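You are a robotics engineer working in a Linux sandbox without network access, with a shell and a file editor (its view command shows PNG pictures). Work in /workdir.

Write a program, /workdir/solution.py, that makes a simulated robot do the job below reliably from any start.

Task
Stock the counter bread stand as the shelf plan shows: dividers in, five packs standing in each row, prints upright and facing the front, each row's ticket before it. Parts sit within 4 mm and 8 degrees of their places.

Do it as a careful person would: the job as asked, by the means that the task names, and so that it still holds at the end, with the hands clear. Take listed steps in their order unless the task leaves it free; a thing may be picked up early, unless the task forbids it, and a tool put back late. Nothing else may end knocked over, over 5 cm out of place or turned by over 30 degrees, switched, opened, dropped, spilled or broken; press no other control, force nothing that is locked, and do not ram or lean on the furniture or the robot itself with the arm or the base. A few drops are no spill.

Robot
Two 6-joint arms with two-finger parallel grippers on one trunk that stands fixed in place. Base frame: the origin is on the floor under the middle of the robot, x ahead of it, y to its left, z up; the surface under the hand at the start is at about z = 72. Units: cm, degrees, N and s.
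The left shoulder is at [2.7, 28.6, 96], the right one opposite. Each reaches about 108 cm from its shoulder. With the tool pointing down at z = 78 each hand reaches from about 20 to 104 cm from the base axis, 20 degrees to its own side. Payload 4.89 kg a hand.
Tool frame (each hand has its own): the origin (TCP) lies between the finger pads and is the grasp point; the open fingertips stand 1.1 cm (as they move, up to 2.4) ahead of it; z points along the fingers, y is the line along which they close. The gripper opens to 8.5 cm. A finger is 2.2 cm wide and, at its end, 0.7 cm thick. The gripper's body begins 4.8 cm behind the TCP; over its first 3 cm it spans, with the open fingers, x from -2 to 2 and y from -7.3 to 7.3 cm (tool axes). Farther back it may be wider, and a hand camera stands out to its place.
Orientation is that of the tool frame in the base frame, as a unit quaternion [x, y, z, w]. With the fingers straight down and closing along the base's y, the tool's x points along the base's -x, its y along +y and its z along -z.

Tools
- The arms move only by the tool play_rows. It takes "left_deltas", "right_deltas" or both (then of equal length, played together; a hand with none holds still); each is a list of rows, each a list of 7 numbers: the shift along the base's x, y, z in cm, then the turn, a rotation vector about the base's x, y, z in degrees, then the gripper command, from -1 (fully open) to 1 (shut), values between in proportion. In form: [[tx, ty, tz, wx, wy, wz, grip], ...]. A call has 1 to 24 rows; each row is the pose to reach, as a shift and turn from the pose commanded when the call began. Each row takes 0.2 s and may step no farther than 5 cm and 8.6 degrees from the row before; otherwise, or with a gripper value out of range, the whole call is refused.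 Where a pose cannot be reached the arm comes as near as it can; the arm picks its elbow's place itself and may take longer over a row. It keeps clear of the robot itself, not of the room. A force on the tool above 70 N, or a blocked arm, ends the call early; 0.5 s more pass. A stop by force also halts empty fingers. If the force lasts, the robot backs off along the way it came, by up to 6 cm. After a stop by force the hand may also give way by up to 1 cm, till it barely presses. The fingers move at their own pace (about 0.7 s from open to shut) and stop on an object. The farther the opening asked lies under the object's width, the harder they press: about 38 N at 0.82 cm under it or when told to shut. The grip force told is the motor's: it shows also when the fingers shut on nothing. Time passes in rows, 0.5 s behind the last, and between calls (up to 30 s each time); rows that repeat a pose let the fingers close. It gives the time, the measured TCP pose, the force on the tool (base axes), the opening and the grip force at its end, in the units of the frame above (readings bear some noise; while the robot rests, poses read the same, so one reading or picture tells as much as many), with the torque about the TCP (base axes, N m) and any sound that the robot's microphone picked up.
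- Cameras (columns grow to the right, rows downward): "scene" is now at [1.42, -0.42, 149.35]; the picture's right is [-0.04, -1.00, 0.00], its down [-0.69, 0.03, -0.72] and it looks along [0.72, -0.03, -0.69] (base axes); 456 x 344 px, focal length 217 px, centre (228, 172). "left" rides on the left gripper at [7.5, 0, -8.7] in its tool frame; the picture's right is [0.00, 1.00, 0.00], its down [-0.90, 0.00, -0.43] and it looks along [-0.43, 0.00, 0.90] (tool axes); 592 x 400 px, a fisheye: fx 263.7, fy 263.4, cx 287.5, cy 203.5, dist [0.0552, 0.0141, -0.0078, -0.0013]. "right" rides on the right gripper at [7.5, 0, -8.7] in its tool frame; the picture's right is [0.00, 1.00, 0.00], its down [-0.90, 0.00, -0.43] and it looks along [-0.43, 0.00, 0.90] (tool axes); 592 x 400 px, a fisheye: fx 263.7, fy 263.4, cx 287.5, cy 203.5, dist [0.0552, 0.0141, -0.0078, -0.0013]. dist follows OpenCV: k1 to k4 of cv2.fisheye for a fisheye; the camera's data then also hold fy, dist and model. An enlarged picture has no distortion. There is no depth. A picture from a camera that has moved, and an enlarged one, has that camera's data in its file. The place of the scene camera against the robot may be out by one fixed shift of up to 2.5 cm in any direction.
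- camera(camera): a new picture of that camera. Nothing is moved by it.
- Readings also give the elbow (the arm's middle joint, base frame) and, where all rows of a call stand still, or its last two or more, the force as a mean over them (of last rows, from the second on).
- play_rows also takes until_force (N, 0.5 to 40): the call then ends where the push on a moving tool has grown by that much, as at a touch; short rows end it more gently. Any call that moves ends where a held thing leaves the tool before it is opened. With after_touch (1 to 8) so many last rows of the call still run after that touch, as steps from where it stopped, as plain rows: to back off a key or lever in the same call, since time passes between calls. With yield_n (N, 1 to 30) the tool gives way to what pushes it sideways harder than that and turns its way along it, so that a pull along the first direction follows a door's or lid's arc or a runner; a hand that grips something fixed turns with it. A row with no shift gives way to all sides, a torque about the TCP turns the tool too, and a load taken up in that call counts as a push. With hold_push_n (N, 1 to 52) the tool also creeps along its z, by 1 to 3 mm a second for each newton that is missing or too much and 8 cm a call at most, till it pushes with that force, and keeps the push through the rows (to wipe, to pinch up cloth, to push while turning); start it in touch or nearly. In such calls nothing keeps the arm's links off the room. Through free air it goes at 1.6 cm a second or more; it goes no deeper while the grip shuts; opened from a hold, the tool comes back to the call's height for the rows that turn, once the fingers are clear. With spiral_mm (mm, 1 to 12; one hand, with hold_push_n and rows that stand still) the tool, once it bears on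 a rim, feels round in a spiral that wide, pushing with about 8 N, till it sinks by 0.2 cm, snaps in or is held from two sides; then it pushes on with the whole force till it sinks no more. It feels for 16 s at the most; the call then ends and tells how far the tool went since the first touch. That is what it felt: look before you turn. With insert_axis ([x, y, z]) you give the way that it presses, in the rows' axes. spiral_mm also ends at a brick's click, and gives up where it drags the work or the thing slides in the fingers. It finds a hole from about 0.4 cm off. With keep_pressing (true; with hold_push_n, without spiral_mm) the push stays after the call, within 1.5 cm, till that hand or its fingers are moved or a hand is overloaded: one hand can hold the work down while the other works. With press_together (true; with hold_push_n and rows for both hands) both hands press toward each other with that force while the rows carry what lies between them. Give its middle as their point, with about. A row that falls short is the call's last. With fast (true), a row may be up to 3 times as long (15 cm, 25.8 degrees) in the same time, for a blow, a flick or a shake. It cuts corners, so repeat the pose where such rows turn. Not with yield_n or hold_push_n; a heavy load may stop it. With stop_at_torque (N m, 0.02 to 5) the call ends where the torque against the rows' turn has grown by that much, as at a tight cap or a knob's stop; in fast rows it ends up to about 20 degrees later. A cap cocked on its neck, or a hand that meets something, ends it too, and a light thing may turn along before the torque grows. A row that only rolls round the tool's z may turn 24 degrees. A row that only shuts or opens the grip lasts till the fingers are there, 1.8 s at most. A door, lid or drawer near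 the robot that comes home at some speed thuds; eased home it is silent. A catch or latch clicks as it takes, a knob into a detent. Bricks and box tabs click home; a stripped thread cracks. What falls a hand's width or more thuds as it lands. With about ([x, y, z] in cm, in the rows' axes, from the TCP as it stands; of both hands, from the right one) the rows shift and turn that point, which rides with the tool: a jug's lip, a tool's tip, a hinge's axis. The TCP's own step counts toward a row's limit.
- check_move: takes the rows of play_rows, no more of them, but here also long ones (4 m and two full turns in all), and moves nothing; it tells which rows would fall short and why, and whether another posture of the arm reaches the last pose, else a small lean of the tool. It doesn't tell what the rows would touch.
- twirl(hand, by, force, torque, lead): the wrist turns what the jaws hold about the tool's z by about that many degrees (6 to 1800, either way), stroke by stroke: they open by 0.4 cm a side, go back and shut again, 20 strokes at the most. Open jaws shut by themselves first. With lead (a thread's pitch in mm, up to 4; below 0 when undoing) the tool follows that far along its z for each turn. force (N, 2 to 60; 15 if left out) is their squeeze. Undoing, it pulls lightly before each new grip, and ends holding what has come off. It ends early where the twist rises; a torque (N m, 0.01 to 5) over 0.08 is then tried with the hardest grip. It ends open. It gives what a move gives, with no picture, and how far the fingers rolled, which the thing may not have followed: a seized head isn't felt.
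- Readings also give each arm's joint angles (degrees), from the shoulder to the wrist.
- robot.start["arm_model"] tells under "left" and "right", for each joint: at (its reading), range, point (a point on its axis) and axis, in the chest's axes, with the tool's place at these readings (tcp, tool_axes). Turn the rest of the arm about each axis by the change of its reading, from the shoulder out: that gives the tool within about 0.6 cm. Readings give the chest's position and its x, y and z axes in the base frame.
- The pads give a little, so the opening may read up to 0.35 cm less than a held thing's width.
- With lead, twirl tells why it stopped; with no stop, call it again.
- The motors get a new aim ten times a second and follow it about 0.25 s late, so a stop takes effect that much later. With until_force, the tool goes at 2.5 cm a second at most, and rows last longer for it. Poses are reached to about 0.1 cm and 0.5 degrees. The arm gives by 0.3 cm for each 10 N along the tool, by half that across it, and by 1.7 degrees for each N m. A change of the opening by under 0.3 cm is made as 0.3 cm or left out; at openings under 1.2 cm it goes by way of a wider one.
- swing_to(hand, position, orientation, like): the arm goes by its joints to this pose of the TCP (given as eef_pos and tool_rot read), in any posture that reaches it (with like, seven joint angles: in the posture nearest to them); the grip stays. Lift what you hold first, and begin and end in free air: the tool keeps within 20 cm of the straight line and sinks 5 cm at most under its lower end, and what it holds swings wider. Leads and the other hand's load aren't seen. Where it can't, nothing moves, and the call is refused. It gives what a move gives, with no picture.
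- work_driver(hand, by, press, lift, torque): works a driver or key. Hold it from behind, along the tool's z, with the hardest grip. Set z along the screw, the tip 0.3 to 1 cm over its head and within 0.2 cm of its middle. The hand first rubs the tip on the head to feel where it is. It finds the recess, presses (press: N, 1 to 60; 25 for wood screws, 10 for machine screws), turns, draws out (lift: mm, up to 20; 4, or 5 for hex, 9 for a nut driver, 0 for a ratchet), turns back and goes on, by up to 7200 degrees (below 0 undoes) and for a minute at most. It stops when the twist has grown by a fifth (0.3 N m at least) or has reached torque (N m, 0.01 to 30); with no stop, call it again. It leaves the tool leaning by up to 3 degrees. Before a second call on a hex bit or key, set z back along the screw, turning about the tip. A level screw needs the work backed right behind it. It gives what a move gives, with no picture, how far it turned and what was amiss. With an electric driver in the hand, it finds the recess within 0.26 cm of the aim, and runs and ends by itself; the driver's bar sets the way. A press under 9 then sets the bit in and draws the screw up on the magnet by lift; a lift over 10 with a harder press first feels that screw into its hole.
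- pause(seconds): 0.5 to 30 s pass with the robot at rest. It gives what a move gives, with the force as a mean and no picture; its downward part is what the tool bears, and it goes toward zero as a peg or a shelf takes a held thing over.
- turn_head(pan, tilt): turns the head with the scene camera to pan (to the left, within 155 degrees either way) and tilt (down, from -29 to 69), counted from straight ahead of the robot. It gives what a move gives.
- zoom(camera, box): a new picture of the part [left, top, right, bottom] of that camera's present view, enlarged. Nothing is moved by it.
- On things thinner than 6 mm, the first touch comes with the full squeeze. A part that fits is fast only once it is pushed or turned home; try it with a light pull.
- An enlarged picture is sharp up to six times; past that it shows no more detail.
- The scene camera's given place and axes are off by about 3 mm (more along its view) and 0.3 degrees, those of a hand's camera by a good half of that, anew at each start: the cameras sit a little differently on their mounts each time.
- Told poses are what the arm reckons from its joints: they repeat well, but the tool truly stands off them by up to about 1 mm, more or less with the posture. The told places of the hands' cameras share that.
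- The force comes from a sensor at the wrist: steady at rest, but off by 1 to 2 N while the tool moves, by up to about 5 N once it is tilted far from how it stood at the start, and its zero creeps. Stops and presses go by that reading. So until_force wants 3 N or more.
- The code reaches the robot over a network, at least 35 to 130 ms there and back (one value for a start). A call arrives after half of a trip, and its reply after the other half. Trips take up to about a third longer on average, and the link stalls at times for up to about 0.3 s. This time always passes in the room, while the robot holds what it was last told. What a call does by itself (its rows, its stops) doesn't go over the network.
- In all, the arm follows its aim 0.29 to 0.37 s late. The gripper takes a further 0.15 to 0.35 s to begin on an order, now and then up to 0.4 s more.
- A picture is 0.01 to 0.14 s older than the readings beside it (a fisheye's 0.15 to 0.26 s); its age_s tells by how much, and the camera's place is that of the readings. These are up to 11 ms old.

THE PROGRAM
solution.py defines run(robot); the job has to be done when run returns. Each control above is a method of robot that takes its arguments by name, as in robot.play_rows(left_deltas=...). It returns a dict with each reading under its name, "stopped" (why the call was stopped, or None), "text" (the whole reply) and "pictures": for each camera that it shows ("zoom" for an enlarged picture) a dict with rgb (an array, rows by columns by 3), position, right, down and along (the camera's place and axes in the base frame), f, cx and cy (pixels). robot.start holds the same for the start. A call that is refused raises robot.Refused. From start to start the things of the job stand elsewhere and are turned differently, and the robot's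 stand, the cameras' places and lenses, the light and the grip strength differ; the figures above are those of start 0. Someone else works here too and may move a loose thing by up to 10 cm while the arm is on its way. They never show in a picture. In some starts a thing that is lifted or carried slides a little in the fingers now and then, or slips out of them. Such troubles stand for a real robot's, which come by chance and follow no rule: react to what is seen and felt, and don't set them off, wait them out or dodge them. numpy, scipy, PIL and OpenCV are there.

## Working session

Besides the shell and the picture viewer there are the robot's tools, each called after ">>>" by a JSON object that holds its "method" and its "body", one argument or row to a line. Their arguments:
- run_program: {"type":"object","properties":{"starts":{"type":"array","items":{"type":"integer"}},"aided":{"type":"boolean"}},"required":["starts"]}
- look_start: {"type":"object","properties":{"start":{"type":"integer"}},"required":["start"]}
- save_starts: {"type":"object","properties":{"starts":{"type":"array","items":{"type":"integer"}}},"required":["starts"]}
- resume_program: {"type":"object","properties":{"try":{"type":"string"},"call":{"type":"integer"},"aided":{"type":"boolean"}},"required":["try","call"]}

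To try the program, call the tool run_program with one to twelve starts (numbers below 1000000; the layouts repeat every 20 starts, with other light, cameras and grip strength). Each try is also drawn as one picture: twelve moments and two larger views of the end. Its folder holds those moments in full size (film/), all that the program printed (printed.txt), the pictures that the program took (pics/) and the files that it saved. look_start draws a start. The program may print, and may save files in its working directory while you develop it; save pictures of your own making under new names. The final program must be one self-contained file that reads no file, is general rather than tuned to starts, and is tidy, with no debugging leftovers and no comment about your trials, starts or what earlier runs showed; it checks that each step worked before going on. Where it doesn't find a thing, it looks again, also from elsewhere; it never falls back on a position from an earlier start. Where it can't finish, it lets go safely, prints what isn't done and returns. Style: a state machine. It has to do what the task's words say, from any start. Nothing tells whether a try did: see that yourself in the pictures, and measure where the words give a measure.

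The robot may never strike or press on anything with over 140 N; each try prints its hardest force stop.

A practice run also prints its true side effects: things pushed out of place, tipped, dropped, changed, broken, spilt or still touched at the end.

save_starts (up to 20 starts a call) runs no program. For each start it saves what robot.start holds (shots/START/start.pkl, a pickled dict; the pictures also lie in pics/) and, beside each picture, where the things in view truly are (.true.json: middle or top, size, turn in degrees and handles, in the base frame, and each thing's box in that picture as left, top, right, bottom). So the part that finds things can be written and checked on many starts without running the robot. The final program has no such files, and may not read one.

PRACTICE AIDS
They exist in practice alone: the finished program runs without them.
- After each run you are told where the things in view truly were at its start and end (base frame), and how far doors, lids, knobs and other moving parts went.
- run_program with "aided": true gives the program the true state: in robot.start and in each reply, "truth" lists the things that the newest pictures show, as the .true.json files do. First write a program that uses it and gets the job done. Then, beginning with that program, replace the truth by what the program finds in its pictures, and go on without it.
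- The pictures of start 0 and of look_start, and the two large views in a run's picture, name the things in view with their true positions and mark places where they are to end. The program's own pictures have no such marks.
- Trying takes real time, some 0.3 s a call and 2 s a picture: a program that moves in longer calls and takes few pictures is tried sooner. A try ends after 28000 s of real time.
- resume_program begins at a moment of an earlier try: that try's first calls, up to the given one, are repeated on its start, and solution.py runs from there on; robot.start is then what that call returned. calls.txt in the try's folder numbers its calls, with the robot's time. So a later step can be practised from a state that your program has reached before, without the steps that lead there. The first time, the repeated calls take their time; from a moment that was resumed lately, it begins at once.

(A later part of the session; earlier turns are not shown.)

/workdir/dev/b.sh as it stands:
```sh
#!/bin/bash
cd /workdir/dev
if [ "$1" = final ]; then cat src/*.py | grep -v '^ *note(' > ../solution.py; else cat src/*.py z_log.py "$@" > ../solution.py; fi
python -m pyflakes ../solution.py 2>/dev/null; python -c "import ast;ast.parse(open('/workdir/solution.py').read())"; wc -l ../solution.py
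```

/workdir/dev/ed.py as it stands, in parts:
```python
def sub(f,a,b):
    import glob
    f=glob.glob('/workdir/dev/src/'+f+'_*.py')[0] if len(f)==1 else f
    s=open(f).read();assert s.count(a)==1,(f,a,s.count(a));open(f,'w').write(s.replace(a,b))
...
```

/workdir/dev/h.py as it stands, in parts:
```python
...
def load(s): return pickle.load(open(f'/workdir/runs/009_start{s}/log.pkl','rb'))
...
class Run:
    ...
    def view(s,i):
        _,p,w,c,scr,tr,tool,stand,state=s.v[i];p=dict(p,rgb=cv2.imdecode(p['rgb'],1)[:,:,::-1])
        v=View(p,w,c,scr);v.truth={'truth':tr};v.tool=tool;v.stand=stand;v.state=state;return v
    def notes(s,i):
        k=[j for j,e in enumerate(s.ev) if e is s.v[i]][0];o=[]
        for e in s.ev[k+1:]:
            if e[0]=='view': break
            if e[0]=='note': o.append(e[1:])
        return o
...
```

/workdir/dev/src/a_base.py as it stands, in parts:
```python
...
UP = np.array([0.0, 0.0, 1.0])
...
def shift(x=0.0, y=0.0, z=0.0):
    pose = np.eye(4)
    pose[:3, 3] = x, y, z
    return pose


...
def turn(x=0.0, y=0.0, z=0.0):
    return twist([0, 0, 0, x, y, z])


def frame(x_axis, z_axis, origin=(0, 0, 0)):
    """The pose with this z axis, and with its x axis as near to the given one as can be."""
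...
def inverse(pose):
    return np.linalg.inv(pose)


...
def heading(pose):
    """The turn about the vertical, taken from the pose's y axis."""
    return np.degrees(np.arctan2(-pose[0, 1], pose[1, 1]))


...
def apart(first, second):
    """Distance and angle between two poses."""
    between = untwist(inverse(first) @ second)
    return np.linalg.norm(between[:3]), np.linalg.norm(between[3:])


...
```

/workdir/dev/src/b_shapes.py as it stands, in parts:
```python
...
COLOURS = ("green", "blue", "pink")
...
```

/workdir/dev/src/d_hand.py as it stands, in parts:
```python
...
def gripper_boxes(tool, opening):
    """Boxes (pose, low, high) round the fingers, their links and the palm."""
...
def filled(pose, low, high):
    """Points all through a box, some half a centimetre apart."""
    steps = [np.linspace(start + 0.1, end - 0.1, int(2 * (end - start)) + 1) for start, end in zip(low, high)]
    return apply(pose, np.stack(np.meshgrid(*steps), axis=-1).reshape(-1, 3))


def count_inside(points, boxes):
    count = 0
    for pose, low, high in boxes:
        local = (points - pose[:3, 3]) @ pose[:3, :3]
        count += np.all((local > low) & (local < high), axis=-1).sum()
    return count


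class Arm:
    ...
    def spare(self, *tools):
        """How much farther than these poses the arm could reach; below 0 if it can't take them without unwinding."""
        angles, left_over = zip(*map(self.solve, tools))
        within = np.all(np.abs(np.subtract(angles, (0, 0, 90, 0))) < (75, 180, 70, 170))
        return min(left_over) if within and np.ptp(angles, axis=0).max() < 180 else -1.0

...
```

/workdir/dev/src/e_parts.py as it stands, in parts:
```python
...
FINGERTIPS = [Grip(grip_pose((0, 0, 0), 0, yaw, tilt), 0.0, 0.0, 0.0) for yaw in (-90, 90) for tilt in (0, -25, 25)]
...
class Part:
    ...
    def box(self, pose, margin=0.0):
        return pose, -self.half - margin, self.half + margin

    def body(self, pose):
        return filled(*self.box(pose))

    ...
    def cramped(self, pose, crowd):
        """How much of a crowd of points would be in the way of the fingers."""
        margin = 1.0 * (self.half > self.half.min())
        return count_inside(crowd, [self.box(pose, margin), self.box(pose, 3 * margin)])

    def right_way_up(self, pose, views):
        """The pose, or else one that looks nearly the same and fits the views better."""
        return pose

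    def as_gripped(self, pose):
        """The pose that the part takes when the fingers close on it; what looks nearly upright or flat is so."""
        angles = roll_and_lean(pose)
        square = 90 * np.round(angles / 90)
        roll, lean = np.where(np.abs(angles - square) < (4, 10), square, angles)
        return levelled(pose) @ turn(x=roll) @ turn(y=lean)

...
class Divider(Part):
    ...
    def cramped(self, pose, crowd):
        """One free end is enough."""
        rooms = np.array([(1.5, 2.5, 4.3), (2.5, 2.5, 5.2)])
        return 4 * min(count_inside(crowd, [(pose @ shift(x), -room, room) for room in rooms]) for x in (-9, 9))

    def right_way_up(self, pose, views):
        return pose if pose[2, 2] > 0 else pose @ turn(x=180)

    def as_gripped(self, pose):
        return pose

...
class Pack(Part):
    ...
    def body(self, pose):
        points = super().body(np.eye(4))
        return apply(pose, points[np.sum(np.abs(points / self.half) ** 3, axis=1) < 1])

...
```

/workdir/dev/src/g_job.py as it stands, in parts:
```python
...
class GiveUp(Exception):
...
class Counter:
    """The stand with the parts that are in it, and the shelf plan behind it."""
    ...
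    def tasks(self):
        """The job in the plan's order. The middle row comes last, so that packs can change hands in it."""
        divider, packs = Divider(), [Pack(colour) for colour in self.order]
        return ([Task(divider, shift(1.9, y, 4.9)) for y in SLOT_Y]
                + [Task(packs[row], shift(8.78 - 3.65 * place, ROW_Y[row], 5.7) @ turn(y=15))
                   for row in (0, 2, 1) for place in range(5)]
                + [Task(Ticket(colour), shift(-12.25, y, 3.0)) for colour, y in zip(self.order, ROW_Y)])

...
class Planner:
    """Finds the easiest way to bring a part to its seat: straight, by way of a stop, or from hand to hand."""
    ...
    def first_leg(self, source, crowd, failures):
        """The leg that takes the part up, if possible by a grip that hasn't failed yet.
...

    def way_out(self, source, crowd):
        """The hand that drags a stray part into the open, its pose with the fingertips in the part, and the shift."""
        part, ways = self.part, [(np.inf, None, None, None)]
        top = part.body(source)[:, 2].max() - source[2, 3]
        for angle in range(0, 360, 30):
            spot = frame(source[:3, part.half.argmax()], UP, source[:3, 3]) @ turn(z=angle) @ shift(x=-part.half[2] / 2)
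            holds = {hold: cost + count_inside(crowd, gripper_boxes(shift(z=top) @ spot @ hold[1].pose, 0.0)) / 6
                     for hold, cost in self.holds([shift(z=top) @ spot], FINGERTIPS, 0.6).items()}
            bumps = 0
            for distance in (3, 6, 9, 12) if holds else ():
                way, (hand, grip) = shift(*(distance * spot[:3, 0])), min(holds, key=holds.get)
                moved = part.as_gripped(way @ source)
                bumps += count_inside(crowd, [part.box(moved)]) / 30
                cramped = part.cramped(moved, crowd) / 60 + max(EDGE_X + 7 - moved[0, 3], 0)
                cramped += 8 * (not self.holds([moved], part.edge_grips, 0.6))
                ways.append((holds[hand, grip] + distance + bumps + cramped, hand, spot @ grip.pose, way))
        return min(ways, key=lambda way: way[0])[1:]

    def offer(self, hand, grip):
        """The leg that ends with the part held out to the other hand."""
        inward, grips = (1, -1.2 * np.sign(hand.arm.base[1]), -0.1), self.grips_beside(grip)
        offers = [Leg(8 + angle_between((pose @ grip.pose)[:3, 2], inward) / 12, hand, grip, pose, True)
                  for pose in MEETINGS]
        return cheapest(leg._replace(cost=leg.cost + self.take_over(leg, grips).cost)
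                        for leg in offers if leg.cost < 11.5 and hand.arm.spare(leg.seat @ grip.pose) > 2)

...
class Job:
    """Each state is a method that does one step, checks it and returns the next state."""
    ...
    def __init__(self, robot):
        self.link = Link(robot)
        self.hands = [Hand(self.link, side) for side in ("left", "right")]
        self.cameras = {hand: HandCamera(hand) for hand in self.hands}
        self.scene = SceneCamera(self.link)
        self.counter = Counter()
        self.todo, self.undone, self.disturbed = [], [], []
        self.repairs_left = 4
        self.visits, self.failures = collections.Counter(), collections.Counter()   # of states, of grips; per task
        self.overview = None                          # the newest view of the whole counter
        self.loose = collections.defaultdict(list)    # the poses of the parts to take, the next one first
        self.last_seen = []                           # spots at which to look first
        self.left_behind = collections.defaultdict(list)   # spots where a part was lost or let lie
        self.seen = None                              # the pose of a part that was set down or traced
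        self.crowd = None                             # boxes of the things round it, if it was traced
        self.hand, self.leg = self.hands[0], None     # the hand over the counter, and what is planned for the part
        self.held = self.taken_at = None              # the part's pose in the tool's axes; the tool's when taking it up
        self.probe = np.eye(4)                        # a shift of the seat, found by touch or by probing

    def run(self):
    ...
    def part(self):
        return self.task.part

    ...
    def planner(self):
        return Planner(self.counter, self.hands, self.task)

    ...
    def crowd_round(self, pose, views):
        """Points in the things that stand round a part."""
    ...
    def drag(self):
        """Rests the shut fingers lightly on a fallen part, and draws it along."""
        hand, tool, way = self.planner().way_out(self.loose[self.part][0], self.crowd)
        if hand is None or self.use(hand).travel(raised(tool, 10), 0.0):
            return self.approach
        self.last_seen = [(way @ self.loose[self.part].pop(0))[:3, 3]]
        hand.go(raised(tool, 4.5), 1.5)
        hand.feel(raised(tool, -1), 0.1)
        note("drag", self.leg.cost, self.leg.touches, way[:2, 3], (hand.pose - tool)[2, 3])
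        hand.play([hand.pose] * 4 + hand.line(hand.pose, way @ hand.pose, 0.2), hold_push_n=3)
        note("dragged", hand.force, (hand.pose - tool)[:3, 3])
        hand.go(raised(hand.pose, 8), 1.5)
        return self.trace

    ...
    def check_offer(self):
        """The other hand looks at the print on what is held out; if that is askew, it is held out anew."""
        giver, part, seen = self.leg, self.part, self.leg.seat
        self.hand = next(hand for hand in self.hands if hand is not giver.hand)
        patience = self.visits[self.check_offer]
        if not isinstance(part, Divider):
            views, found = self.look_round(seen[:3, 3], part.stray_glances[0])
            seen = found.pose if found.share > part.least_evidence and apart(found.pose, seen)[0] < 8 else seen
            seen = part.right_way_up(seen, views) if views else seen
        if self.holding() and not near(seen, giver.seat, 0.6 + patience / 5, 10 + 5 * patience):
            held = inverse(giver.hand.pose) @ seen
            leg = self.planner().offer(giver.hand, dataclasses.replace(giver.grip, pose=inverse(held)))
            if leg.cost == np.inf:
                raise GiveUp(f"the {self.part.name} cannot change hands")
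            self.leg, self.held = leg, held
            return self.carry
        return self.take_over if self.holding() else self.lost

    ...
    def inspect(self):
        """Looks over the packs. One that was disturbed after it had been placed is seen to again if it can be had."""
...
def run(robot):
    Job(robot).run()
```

```bash
cd /workdir/dev
sed -n 1,92p src/e_parts.py; sed -n '/^class Pack/,/def is_in/p' src/e_parts.py | head -62; grep -n -A6 "^STAND_BOXES\|^SIDE_BOXES\|^EDGE_X" src/*.py | cut -c1-170; sed -n 228,268p src/g_job.py
```

```text
# ---------------------------------------------------------------- the kinds of part

@dataclasses.dataclass(frozen=True, eq=False)
class Grip:
    """The tool's pose in the part's axes, the part's width there, and the openings before and in the hold."""

    pose: np.ndarray
    width: float
    ajar: float
    ask: float
    cost: float = 0.0
    soft: bool = False


def grip_pose(tip, width, yaw, tilt):
    """The tool coming from above with its fingertips at a point of the part, tilted in the plane of its pads."""
    return shift(*tip) @ turn(z=yaw) @ FINGERS_DOWN @ turn(y=tilt) @ shift(z=-tip_reach(width))


FINGERTIPS = [Grip(grip_pose((0, 0, 0), 0, yaw, tilt), 0.0, 0.0, 0.0) for yaw in (-90, 90) for tilt in (0, -25, 25)]


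def distinct(fits, least, distance):
    """The poses of the fits that are good enough, without those that repeat a better one."""
    poses = []
    for pose, share in best_first(fits):
        if share >= least and all(apart(pose, other)[0] > distance for other in poses):
            poses.append(pose)
    return poses


class Part:
    """What the kinds of part have in common. Each kind gives:

    half: half its size; shapes: its outlines as it stands; skin: its paints on all sides;
    grips: the ways to hold it for setting it down; edge_grips: the ways to take it up when it has fallen over;
    play_in_hand, play_in_seat: how far its pose may be off there;
    entry: its offset from the seat where it is still free; way_down: the offsets from there on, with their pace;
    push: the force that ends that way; probes: sideways shifts to try in turn if it catches;
    leeway: how much higher it may stop after each catch, which turns it in the fingers;
    let_go: by how much the fingers open from it; least_share, least_evidence: what it takes to count as seen;
    glance: how far off the vertical it is best seen as it stands; stray_glances: those to try when it has fallen."""

    symmetries = [np.eye(4)]
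    glance, stray_glances, least_share, leeway = 13, [25], 0.3, 0.0

    def fit_in_hand(self, view, guess):
        return fit(self.shapes, [view], guess, self.play_in_hand, reaches=FAR, hinge=0.8)

    def box(self, pose, margin=0.0):
        return pose, -self.half - margin, self.half + margin

    def body(self, pose):
        return filled(*self.box(pose))

    def stray_grips(self, pose):
        return self.grips + self.edge_grips

    def cramped(self, pose, crowd):
        """How much of a crowd of points would be in the way of the fingers."""
        margin = 1.0 * (self.half > self.half.min())
        return count_inside(crowd, [self.box(pose, margin), self.box(pose, 3 * margin)])

    def right_way_up(self, pose, views):
        """The pose, or else one that looks nearly the same and fits the views better."""
        return pose

    def as_gripped(self, pose):
        """The pose that the part takes when the fingers close on it; what looks nearly upright or flat is so."""
        angles = roll_and_lean(pose)
        square = 90 * np.round(angles / 90)
        roll, lean = np.where(np.abs(angles - square) < (4, 10), square, angles)
        return levelled(pose) @ turn(x=roll) @ turn(y=lean)

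    def as_set_down(self, seat):
        return seat

    def is_in(self, seat, pose):
        return any(near(seat @ symmetry, pose, 0.55, 8) for symmetry in self.symmetries)


def nose_down(angle, back, up):
    """A divider tipped forward about its lower back corner, and shifted."""
    return shift(10.85 + back, 0, up - 2.5) @ turn(y=-angle) @ shift(-10.85, 0, 2.5)


class Divider(Part):
    name = "divider"
    half = np.array([10.85, 0.15, 2.5])
    shapes = [Shape("white edge", strip([(-10.8, 2.5), (10.8, 2.5)], -0.16, 0.16))]
    grips = [Grip(grip_pose((0, 0, abs(tilt) / 75 - 0.7), 0.3, yaw, tilt), 0.3, 2.5, 0.0)
             for yaw in (0, 180) for tilt in (0, -15, -30, -45)]
class Pack(Part):
    half = np.array([1.75, 5.85, 3.3])
    grips = [Grip(grip_pose((0, 0, abs(tilt) / 70 - 0.2), 3.5, yaw, tilt), 3.48, 5.3, 3.31, cost, soft=True)
             for yaw, cost in ((-90, 0), (90, 1.5)) for tilt in (0, -9, 9, -17, 17, -24, 24, -31, 31)]
    edge_grips = [Grip(turn(y=side) @ grip_pose((0, y, -1.2), 6.9, yaw, tilt), 6.9, 8.2, 6.65, soft=True)
                  for side in (-90, 90) for y in (-1.3, 1.3) for yaw in (-90, 90) for tilt in (0, -20, 20)]
    least_share, least_evidence, leeway = 0.5, 18, 0.8
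    play_in_hand, play_in_seat = [0.03, 0.06, 0.5, 0.8, 12, 0.5], [1.0, 0.4, 0.05, 1, 10, 5]
    entry, push, let_go = askew(-20, -4, 7.2), 4, 0.55
    way_down = [(askew(-20, -4, 6.9), 0.4), (askew(-20, -7, 2.9), 0.45), (askew(0, -7, 1.2), 0.25),
                (askew(0, -7, 0.5), 0.35), (askew(0, -7, -0.2), 0.15)]
    probes = [shift(x, y) for x, y in ((0, 0), (-0.2, 0), (-0.3, -0.3), (-0.3, 0.3))]

    def __init__(self, colour):
        self.name, self.colour = f"{colour} pack", colour
        self.shapes = [Shape(colour, BAND), Shape((colour, "crust"), BAND, BUN)]
        self.skin = Skin(Shape(colour, BAND), Shape(f"{colour} seam", SEAMS), Shape("label", LABEL),
                         Shape(f"{colour} bun", uncovered(BUN, BAND + LABEL, 0.85)),
                         Shape("film", uncovered(FILM, BAND + LABEL, 0.7)))

    def fit_in_hand(self, view, guess):
        """One that has caught on something may have rolled between the pads."""
        guesses = [guess @ shift(z=0.8) @ turn(x=roll) @ shift(z=-0.8) for roll in (0, -20, 20)]
        rolled = best_first(fit(self.shapes, [view], each, [0.03, 0.3, 0.5, 6, 12, 0.5], reaches=FAR, hinge=0.8)
                            for each in guesses)[0]
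        level = super().fit_in_hand(view, guess)
        return rolled if rolled.share > level.share + 0.12 else level

    def clues(self, view):
        spots = view.spots(self.colour, TABLE_Z + 5.5, 8)
        return [np.mean([other for other in spots if np.linalg.norm(other - spot) < 16], axis=0) for spot in spots]

    def sightings(self, view, expected=None):
        """Standing packs; those with none in front of them come first."""
        def has_bun(pose):
            return view.painted("crust", apply(pose, [(-0.3, y, 1.2) for y in np.linspace(-2.5, 0.3, 8)])) > 0.5

        def found_from(guesses, radius, lean, yaw):
            return search(self.shapes, view, guesses, radius, [2, 2, 0.1, 0.5, lean, yaw], 20, has_bun)

        poses = [] if expected is None else distinct(found_from([expected], 1.5, 8, 5), 0.5, 3.0)
        if not poses:
            spots = view.spots(self.colour, TABLE_Z + 5.7, 4)
            guesses = headed_all_ways(spots, shift(0.8, -2.3, -2) @ turn(y=12), 20)
            poses = distinct(found_from(guesses, 2.5, 5, 15), 0.42, 3.0)
        column = [levelled(pose) @ shift(x=CARTON_PITCH * place) @ turn(y=lean)
                  for pose in poses[:1] for place in range(-4, 2) for lean in (15, 0, 30, -15)]
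        poses = distinct(found_from(poses + column, 1.5, 8, 4), 0.5, 3.0)
        return sorted(poses, key=lambda pose: sum((inverse(pose) @ other)[0, 3] < -1 for other in poses))

    def body(self, pose):
        points = super().body(np.eye(4))
        return apply(pose, points[np.sum(np.abs(points / self.half) ** 3, axis=1) < 1])

    def as_gripped(self, pose):
        """The fingers rock a leaning pack upright; one that has tipped far over they right only in part."""
        roll, lean = roll_and_lean(pose)
        if abs(lean) > 62:
            return super().as_gripped(pose)
        rolled = levelled(pose) @ turn(x=roll if abs(roll) > 4 else 0)
        if -12 < lean < 36:
            return rolled @ shift(x=np.interp(lean, (-12, 16, 36), (0.48, -0.63, -0.1)))
src/a_base.py:16:EDGE_X = 48.0
src/a_base.py-17-UP = np.array([0.0, 0.0, 1.0])
src/a_base.py-18-
src/a_base.py-19-
src/a_base.py-20-# ---------------------------------------------------------------- poses
src/a_base.py-21-
src/a_base.py-22-def shift(x=0.0, y=0.0, z=0.0):
--
src/b_shapes.py:129:STAND_BOXES = [
src/b_shapes.py-130-    ((-13.02, -19.05, 0), (13.0, 19.05, 0.78)),
src/b_shapes.py-131-    ((-9.35, -19.05, 0), (13.0, 19.05, 2.4)),
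src/b_shapes.py-132-    ((-9.3, -19.05, 0), (-8.68, 19.05, 4.58)),
src/b_shapes.py-133-    ((-8.65, 18.75, 0), (13.0, 19.07, 6.75)),
src/b_shapes.py-134-    ((-8.65, -19.07, 0), (13.0, -18.75, 6.75)),
src/b_shapes.py-135-    ((11.16, -18.75, 0), (13.0, 18.75, 8.0)),
--
src/b_shapes.py:139:SIDE_BOXES = [((-14, y - 0.5, 0), (14, y + 0.5, 8.2)) for y in (-19, 19)]
src/b_shapes.py-140-STAND = Shape("slate", *(cuboid(*box) for box in STAND_BOXES))
src/b_shapes.py-141-SLOTS = Shape("dark", *(strip(path, y - 0.24, y + 0.24) for y in SLOT_Y
src/b_shapes.py-142-                        for path in ([(9.69, 2.4), (11.16, 8.0), (12.75, 8.0)], [(-9.2, 4.5), (-8.68, 4.5)])))
src/b_shapes.py-143-PLAN_LEAN = turn(y=29.5)
src/b_shapes.py-144-PLAN_BOX = ((-1.2, -22.2, -1), (15.0, 22.2, 31.5))
src/b_shapes.py-145-PLAN_COLUMNS = (15.4, 7.1, -1.2)
        self.crowd = None                             # boxes of the things round it, if it was traced
        self.hand, self.leg = self.hands[0], None     # the hand over the counter, and what is planned for the part
        self.held = self.taken_at = None              # the part's pose in the tool's axes; the tool's when taking it up
        self.probe = np.eye(4)                        # a shift of the seat, found by touch or by probing

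    def run(self):
        state = self.prepare
        while state:
            self.visits[state] += 1
            try:
                if self.visits[state] > self.VISITS:
                    raise GiveUp(f"the step '{state.__name__}' does not succeed")
                state = state()
            except (GiveUp, self.link.robot.Refused) as reason:
                print(f"Trouble: {reason}.")
                way_out = {self.give_up: self.finish, self.finish: None}
                state = way_out.get(state, self.give_up if self.todo else self.finish)
        undone = [task.part.name for task in self.disturbed + self.undone + self.todo]
        undone += [] if self.counter.order else ["the whole job"]
        print(f"Not done: {', '.join(undone)}." if undone else "The stand is stocked.")

    # -- helpers

    @property
    def task(self):
        return self.todo[0]

    @property
    def part(self):
        return self.task.part

    def begin_task(self):
        self.visits.clear()
        self.failures.clear()
        self.crowd, self.last_seen = None, []

    def planner(self):
        return Planner(self.counter, self.hands, self.task)

    def use(self, hand):
        """Only one hand works over the counter at a time."""
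```

```bash
cd /workdir/dev; cat > t97.py <<'E'
# offline: rebuild the job at a traced view and list the planner's options
exec(open('/workdir/dev/h.py').read())
class FakeRobot:
    def __init__(s,st): s.start=st
def job_at(run,i):
    R=Run(run);st=pickle.load(open(sorted(glob.glob('/workdir/shots/*/start.pkl'))[0],'rb'));job=Job(FakeRobot(st));c=job.counter
    V=[R.view(j) for j in(i-2,i-1,i)];c.stand=V[-1].stand;c.order=COLOURS;T=c.tasks()
    name,share,P=[x[1] for x in R.notes(i) if x[0]=='part'][0]
    done=collections.Counter()
    for l in open(glob.glob(f'/workdir/runs/{run}/res.txt')[0]):
        if l.startswith('tick_off'): done[' '.join(w for w in l.split()[1:3] if not w.isdigit())]+=1
        if l.split()==['view',str(i)]: break
    for t in T:
        if done[t.part.name]>0: done[t.part.name]-=1;c.placed.append(t)
        elif job.todo or t.part.name==name: job.todo.append(t)
    job.seen=job.part.right_way_up(P,V);job.crowd=job.crowd_round(job.seen,V);return job,V
if __name__=='__main__':
    job,V=job_at(sys.argv[1],int(sys.argv[2]));pl=job.planner();part=job.part;source=job.seen;crowd=job.crowd;S=job.counter.stand
    leg=pl.first_leg(source,crowd,job.failures);print(leg.cost,leg.touches,len(pl.holds([part.as_gripped(source)],part.edge_grips,.6)))
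    top=part.body(source)[:,2].max()-source[2,3]
    for angle in range(0,360,30):
        spot=frame(source[:3,part.half.argmax()],UP,source[:3,3])@turn(z=angle)@shift(x=-part.half[2]/2)
        holds={h:c+count_inside(crowd,gripper_boxes(shift(z=top)@spot@h[1].pose,0.0))/6 for h,c in pl.holds([shift(z=top)@spot],FINGERTIPS,.6).items()}
        o=[]
        for d in(3,6,9,12):
            m=part.as_gripped(shift(*(d*spot[:3,0]))@source);o.append('b%d c%d h%d'%(count_inside(crowd,[part.box(m)]),part.cramped(m,crowd),len(pl.holds([m],part.edge_grips,.6))))
        print(round(heading(inverse(S)@spot)),round(min(holds.values(),default=99),1),*o,sep=' | ')
E
python t97.py 054_start1 19
```

```text
inf 0 0
93 | 0.9 | b98 c428 h0 | b98 c348 h2 | b98 c697 h10 | b288 c1747 h12
123 | 1.2 | b98 c484 h10 | b98 c312 h12 | b98 c662 h12 | b280 c1658 h12
153 | 1.3 | b91 c494 h10 | b91 c406 h12 | b91 c473 h16 | b151 c784 h16
-177 | 1.1 | b32 c623 h12 | b80 c574 h16 | b104 c811 h18 | b323 c950 h20
-147 | 1.0 | b104 c511 h10 | b104 c336 h14 | b104 c471 h20 | b112 c899 h22
-117 | 0.6 | b104 c336 h10 | b104 c336 h12 | b104 c336 h12 | b104 c544 h14
-87 | 0.3 | b104 c544 h0 | b104 c640 h0 | b104 c736 h0 | b32 c1109 h0
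-57 | 0.3 | b104 c1522 h4 | b296 c2368 h2 | b1040 c2816 h0 | b1008 c2848 h0
-27 | 0.3 | b112 c2191 h4 | b1016 c2736 h0 | b976 c2656 h0 | b472 c2440 h0
3 | 0.3 | b88 c2310 h4 | b928 c2704 h0 | b928 c2524 h0 | b0 c1640 h0
33 | 0.3 | b91 c1853 h4 | b819 c2014 h4 | b664 c1704 h0 | b341 c1394 h0
63 | 0.5 | b98 c1164 h6 | b106 c1350 h4 | b314 c1323 h6 | b212 c1063 h4
```

```bash
cd /workdir/dev; cp -r src bak/src054; PYTHONPATH=. python - <<'E'
from ed import sub
import inspect,ed;print(inspect.getsource(ed)[:500])
E
python - <<'E'
import pickle,glob
st=pickle.load(open(sorted(glob.glob('/workdir/shots/*/start.pkl'))[0],'rb'));print(st['arm_model']['right']['range'],st['arm_model']['left']['range'])
E
```

```text
def sub(f,a,b):
    import glob
    f=glob.glob('/workdir/dev/src/'+f+'_*.py')[0] if len(f)==1 else f
    s=open(f).read();assert s.count(a)==1,(f,a,s.count(a));open(f,'w').write(s.replace(a,b))
def between(f,a,b,new):
    import glob
    s=open(glob.glob('/workdir/dev/src/'+f+'_*.py')[0]).read();i=s.index(a);j=s.index(b,i);sub(f,s[i:j],new)

[[-170.0, 170.0], [-95.0, 112.0], [0.0, 0.0], [2.0, 164.0], [-66.0, 273.0], [-170.0, 170.0], [-175.0, 175.0]] [[-170.0, 170.0], [-95.0, 112.0], [0.0, 0.0], [2.0, 164.0], [-66.0, 273.0], [-170.0, 170.0], [-175.0, 175.0]]
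```

```bash
cd /workdir/dev; cat > t98.py <<'E'
__name__='x';exec(open('/workdir/dev/t97.py').read())
for run,i in(('054_start4',113),('054_start9',282),('054_start1',19)):
    job,V=job_at(run,i)
    for task in [job.task]+([job.counter.tasks()[0]] if run.endswith('t1') else []):
        if isinstance(task.part,Divider): job.counter.placed=[]
        pl=Planner(job.counter,job.hands,task);t=time.time()
        print(run,task.part.name,*['%d:%s'%(k+len(task.part.grips),'/'.join('%.0f'%min(pl.offer(h,g).cost,99) for h in job.hands)) for k,g in enumerate(task.part.edge_grips)],round(time.time()-t))
E
python t98.py; PYTHONPATH=. python - <<'E'
from ed import sub
sub('d',"np.subtract(angles, (0, 0, 90, 0))) < (75, 180, 70, 170))","np.subtract(angles, (0, 15, 90, 0))) < (75, 130, 70, 170))")
sub('g','''            seen = found.pose if found.share > part.least_evidence and apart(found.pose, seen)[0] < 8 else seen
''','''            if found.share > max(part.least_evidence, 14) and apart(found.pose, seen)[0] < 8:
                seen = found.pose
''')
sub('g','''            if leg.cost == np.inf:
                raise GiveUp(f"the {self.part.name} cannot change hands")
            self.leg, self.held = leg, held
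            return self.carry
''','''            if leg.cost < np.inf:
                self.leg, self.held = leg, held
                return self.carry
''')
sub('g','''    def way_out(self, source, crowd):
        """The hand that drags a stray part into the open, its pose with the fingertips in the part, and the shift."""
''','''    def way_out(self, source, crowd, tried):
        """The hand that drags a stray part into the open, its pose with the fingertips in the part, and the shift.

        It shuns the spots to which the part was to be dragged before."""
''')
sub('g','''                bumps += count_inside(crowd, [part.box(moved)]) / 30
''','''                bumps += count_inside(crowd, [part.box(moved)]) / 30 + count_inside(walls, [part.box(moved)]) / 10
                bumps += 8 * sum(np.linalg.norm(moved[:3, 3] - other) < 2 for other in tried)
''')
sub('g','''        top = part.body(source)[:, 2].max() - source[2, 3]
''','''        top = part.body(source)[:, 2].max() - source[2, 3]
        walls = np.concatenate([filled(*box) for box in self.obstacles])
        walls = walls[walls[:, 2] > source[2, 3] - 0.5]
''')
sub('g','''self.planner().way_out(self.loose[self.part][0], self.crowd)''','''self.planner().way_out(self.loose[self.part][0], self.crowd, self.dragged_to)''')
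sub('g','''        self.last_seen = [(way @ self.loose[self.part].pop(0))[:3, 3]]
''','''        self.last_seen = [(way @ self.loose[self.part].pop(0))[:3, 3]]
        self.dragged_to += self.last_seen
''')
sub('g','''        self.crowd, self.last_seen = None, []
''','''        self.crowd, self.last_seen, self.dragged_to = None, [], []
''')
sub('g','''        self.seen = None                              # the pose''','''        self.dragged_to = []                          # spots to which the part was to be dragged
        self.seen = None                              # the pose''')
sub('g',"# boxes of the things round it, if it was traced","# points in the things round it, if it was traced")
E
python t98.py; cat > x13.py <<'E'
SEED=9
WHEN=lambda r:[3+5*k+2+int(r.integers(5)) for k in range(3)]
AT=lambda r,L:r.uniform(.55*L,1.05*L)
_tasks=Counter.tasks
Counter.tasks=lambda s:_tasks(s)[:17]
Job.VISITS=12
E
```

```text
054_start4 blue ticket 16:10/10 17:99/99 18:9/9 19:10/10 20:12/12 21:12/12 22:99/99 23:10/10 24:10/10 25:9/9 26:12/12 27:12/12 28:15/11 29:15/11 30:99/99 31:99/99 32:11/11 33:11/11 34:14/11 35:14/11 36:18/14 37:18/14 38:11/11 39:11/11 40:9/9 41:11/11 42:11/11 43:12/12 44:11/11 45:9/9 46:12/12 47:11/11 5
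054_start9 pink ticket 16:10/10 17:99/99 18:9/10 19:10/10 20:11/12 21:11/12 22:99/99 23:10/10 24:10/10 25:9/10 26:11/12 27:11/12 28:11/11 29:11/11 30:99/99 31:99/99 32:10/14 33:10/14 34:11/11 35:11/11 36:14/15 37:14/15 38:11/14 39:11/14 40:9/10 41:11/11 42:11/11 43:12/12 44:11/11 45:9/10 46:12/12 47:11/11 5
054_start1 green pack 18:99/99 19:99/99 20:17/11 21:99/99 22:17/11 23:99/99 24:99/99 25:16/16 26:99/99 27:99/99 28:99/99 29:16/16 30:99/99 31:99/99 32:16/12 33:99/99 34:16/12 35:99/99 36:99/99 37:16/15 38:99/99 39:99/99 40:99/99 41:16/15 2
054_start1 divider 8:10/10 9:10/10 10:13/10 11:10/10 12:10/10 13:10/10 14:10/13 15:10/10 16:10/10 17:10/10 18:10/13 19:10/10 20:10/10 21:10/10 22:13/10 23:10/10 1
054_start4 blue ticket 16:10/10 17:99/99 18:9/9 19:10/10 20:13/12 21:13/12 22:99/99 23:10/10 24:10/10 25:9/9 26:13/12 27:13/12 28:15/11 29:15/11 30:99/99 31:99/99 32:11/11 33:11/11 34:14/11 35:14/11 36:18/14 37:18/14 38:11/11 39:11/11 40:9/9 41:11/11 42:11/11 43:99/99 44:11/11 45:9/9 46:99/99 47:11/11 4
054_start9 pink ticket 16:10/10 17:99/99 18:9/10 19:10/10 20:12/13 21:12/13 22:99/99 23:10/10 24:10/10 25:9/10 26:12/13 27:12/13 28:11/11 29:11/11 30:99/99 31:99/99 32:10/14 33:10/14 34:11/11 35:11/11 36:14/15 37:14/15 38:11/14 39:11/14 40:9/10 41:11/11 42:11/11 43:99/99 44:11/11 45:9/10 46:99/99 47:11/11 4
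054_start1 green pack 18:99/99 19:99/99 20:17/11 21:99/99 22:17/11 23:99/99 24:99/99 25:16/16 26:99/99 27:99/99 28:99/99 29:16/16 30:99/99 31:99/99 32:16/12 33:99/99 34:16/12 35:99/99 36:99/99 37:16/15 38:99/99 39:99/99 40:99/99 41:16/15 2
054_start1 divider 8:10/10 9:10/10 10:13/10 11:10/10 12:10/10 13:10/10 14:10/13 15:10/10 16:10/10 17:10/10 18:10/13 19:10/10 20:10/10 21:10/10 22:13/10 23:10/10 1
```

```bash
cd /workdir/dev; ./b.sh x_drop.py x13.py; python - <<'E'
__name__='x';exec(open('/workdir/dev/t97.py').read())
job,V=job_at('054_start1',19);tried=[]
for k in range(3):
    h,t,w=job.planner().way_out(job.seen,job.crowd,tried);tried.append((w@job.seen)[:3,3]);print(h.side,w[:2,3])
E
```

```text
2115 ../solution.py
left [-3.   -0.15]
left [-1.37 -2.67]
left [-1.63  2.52]
```

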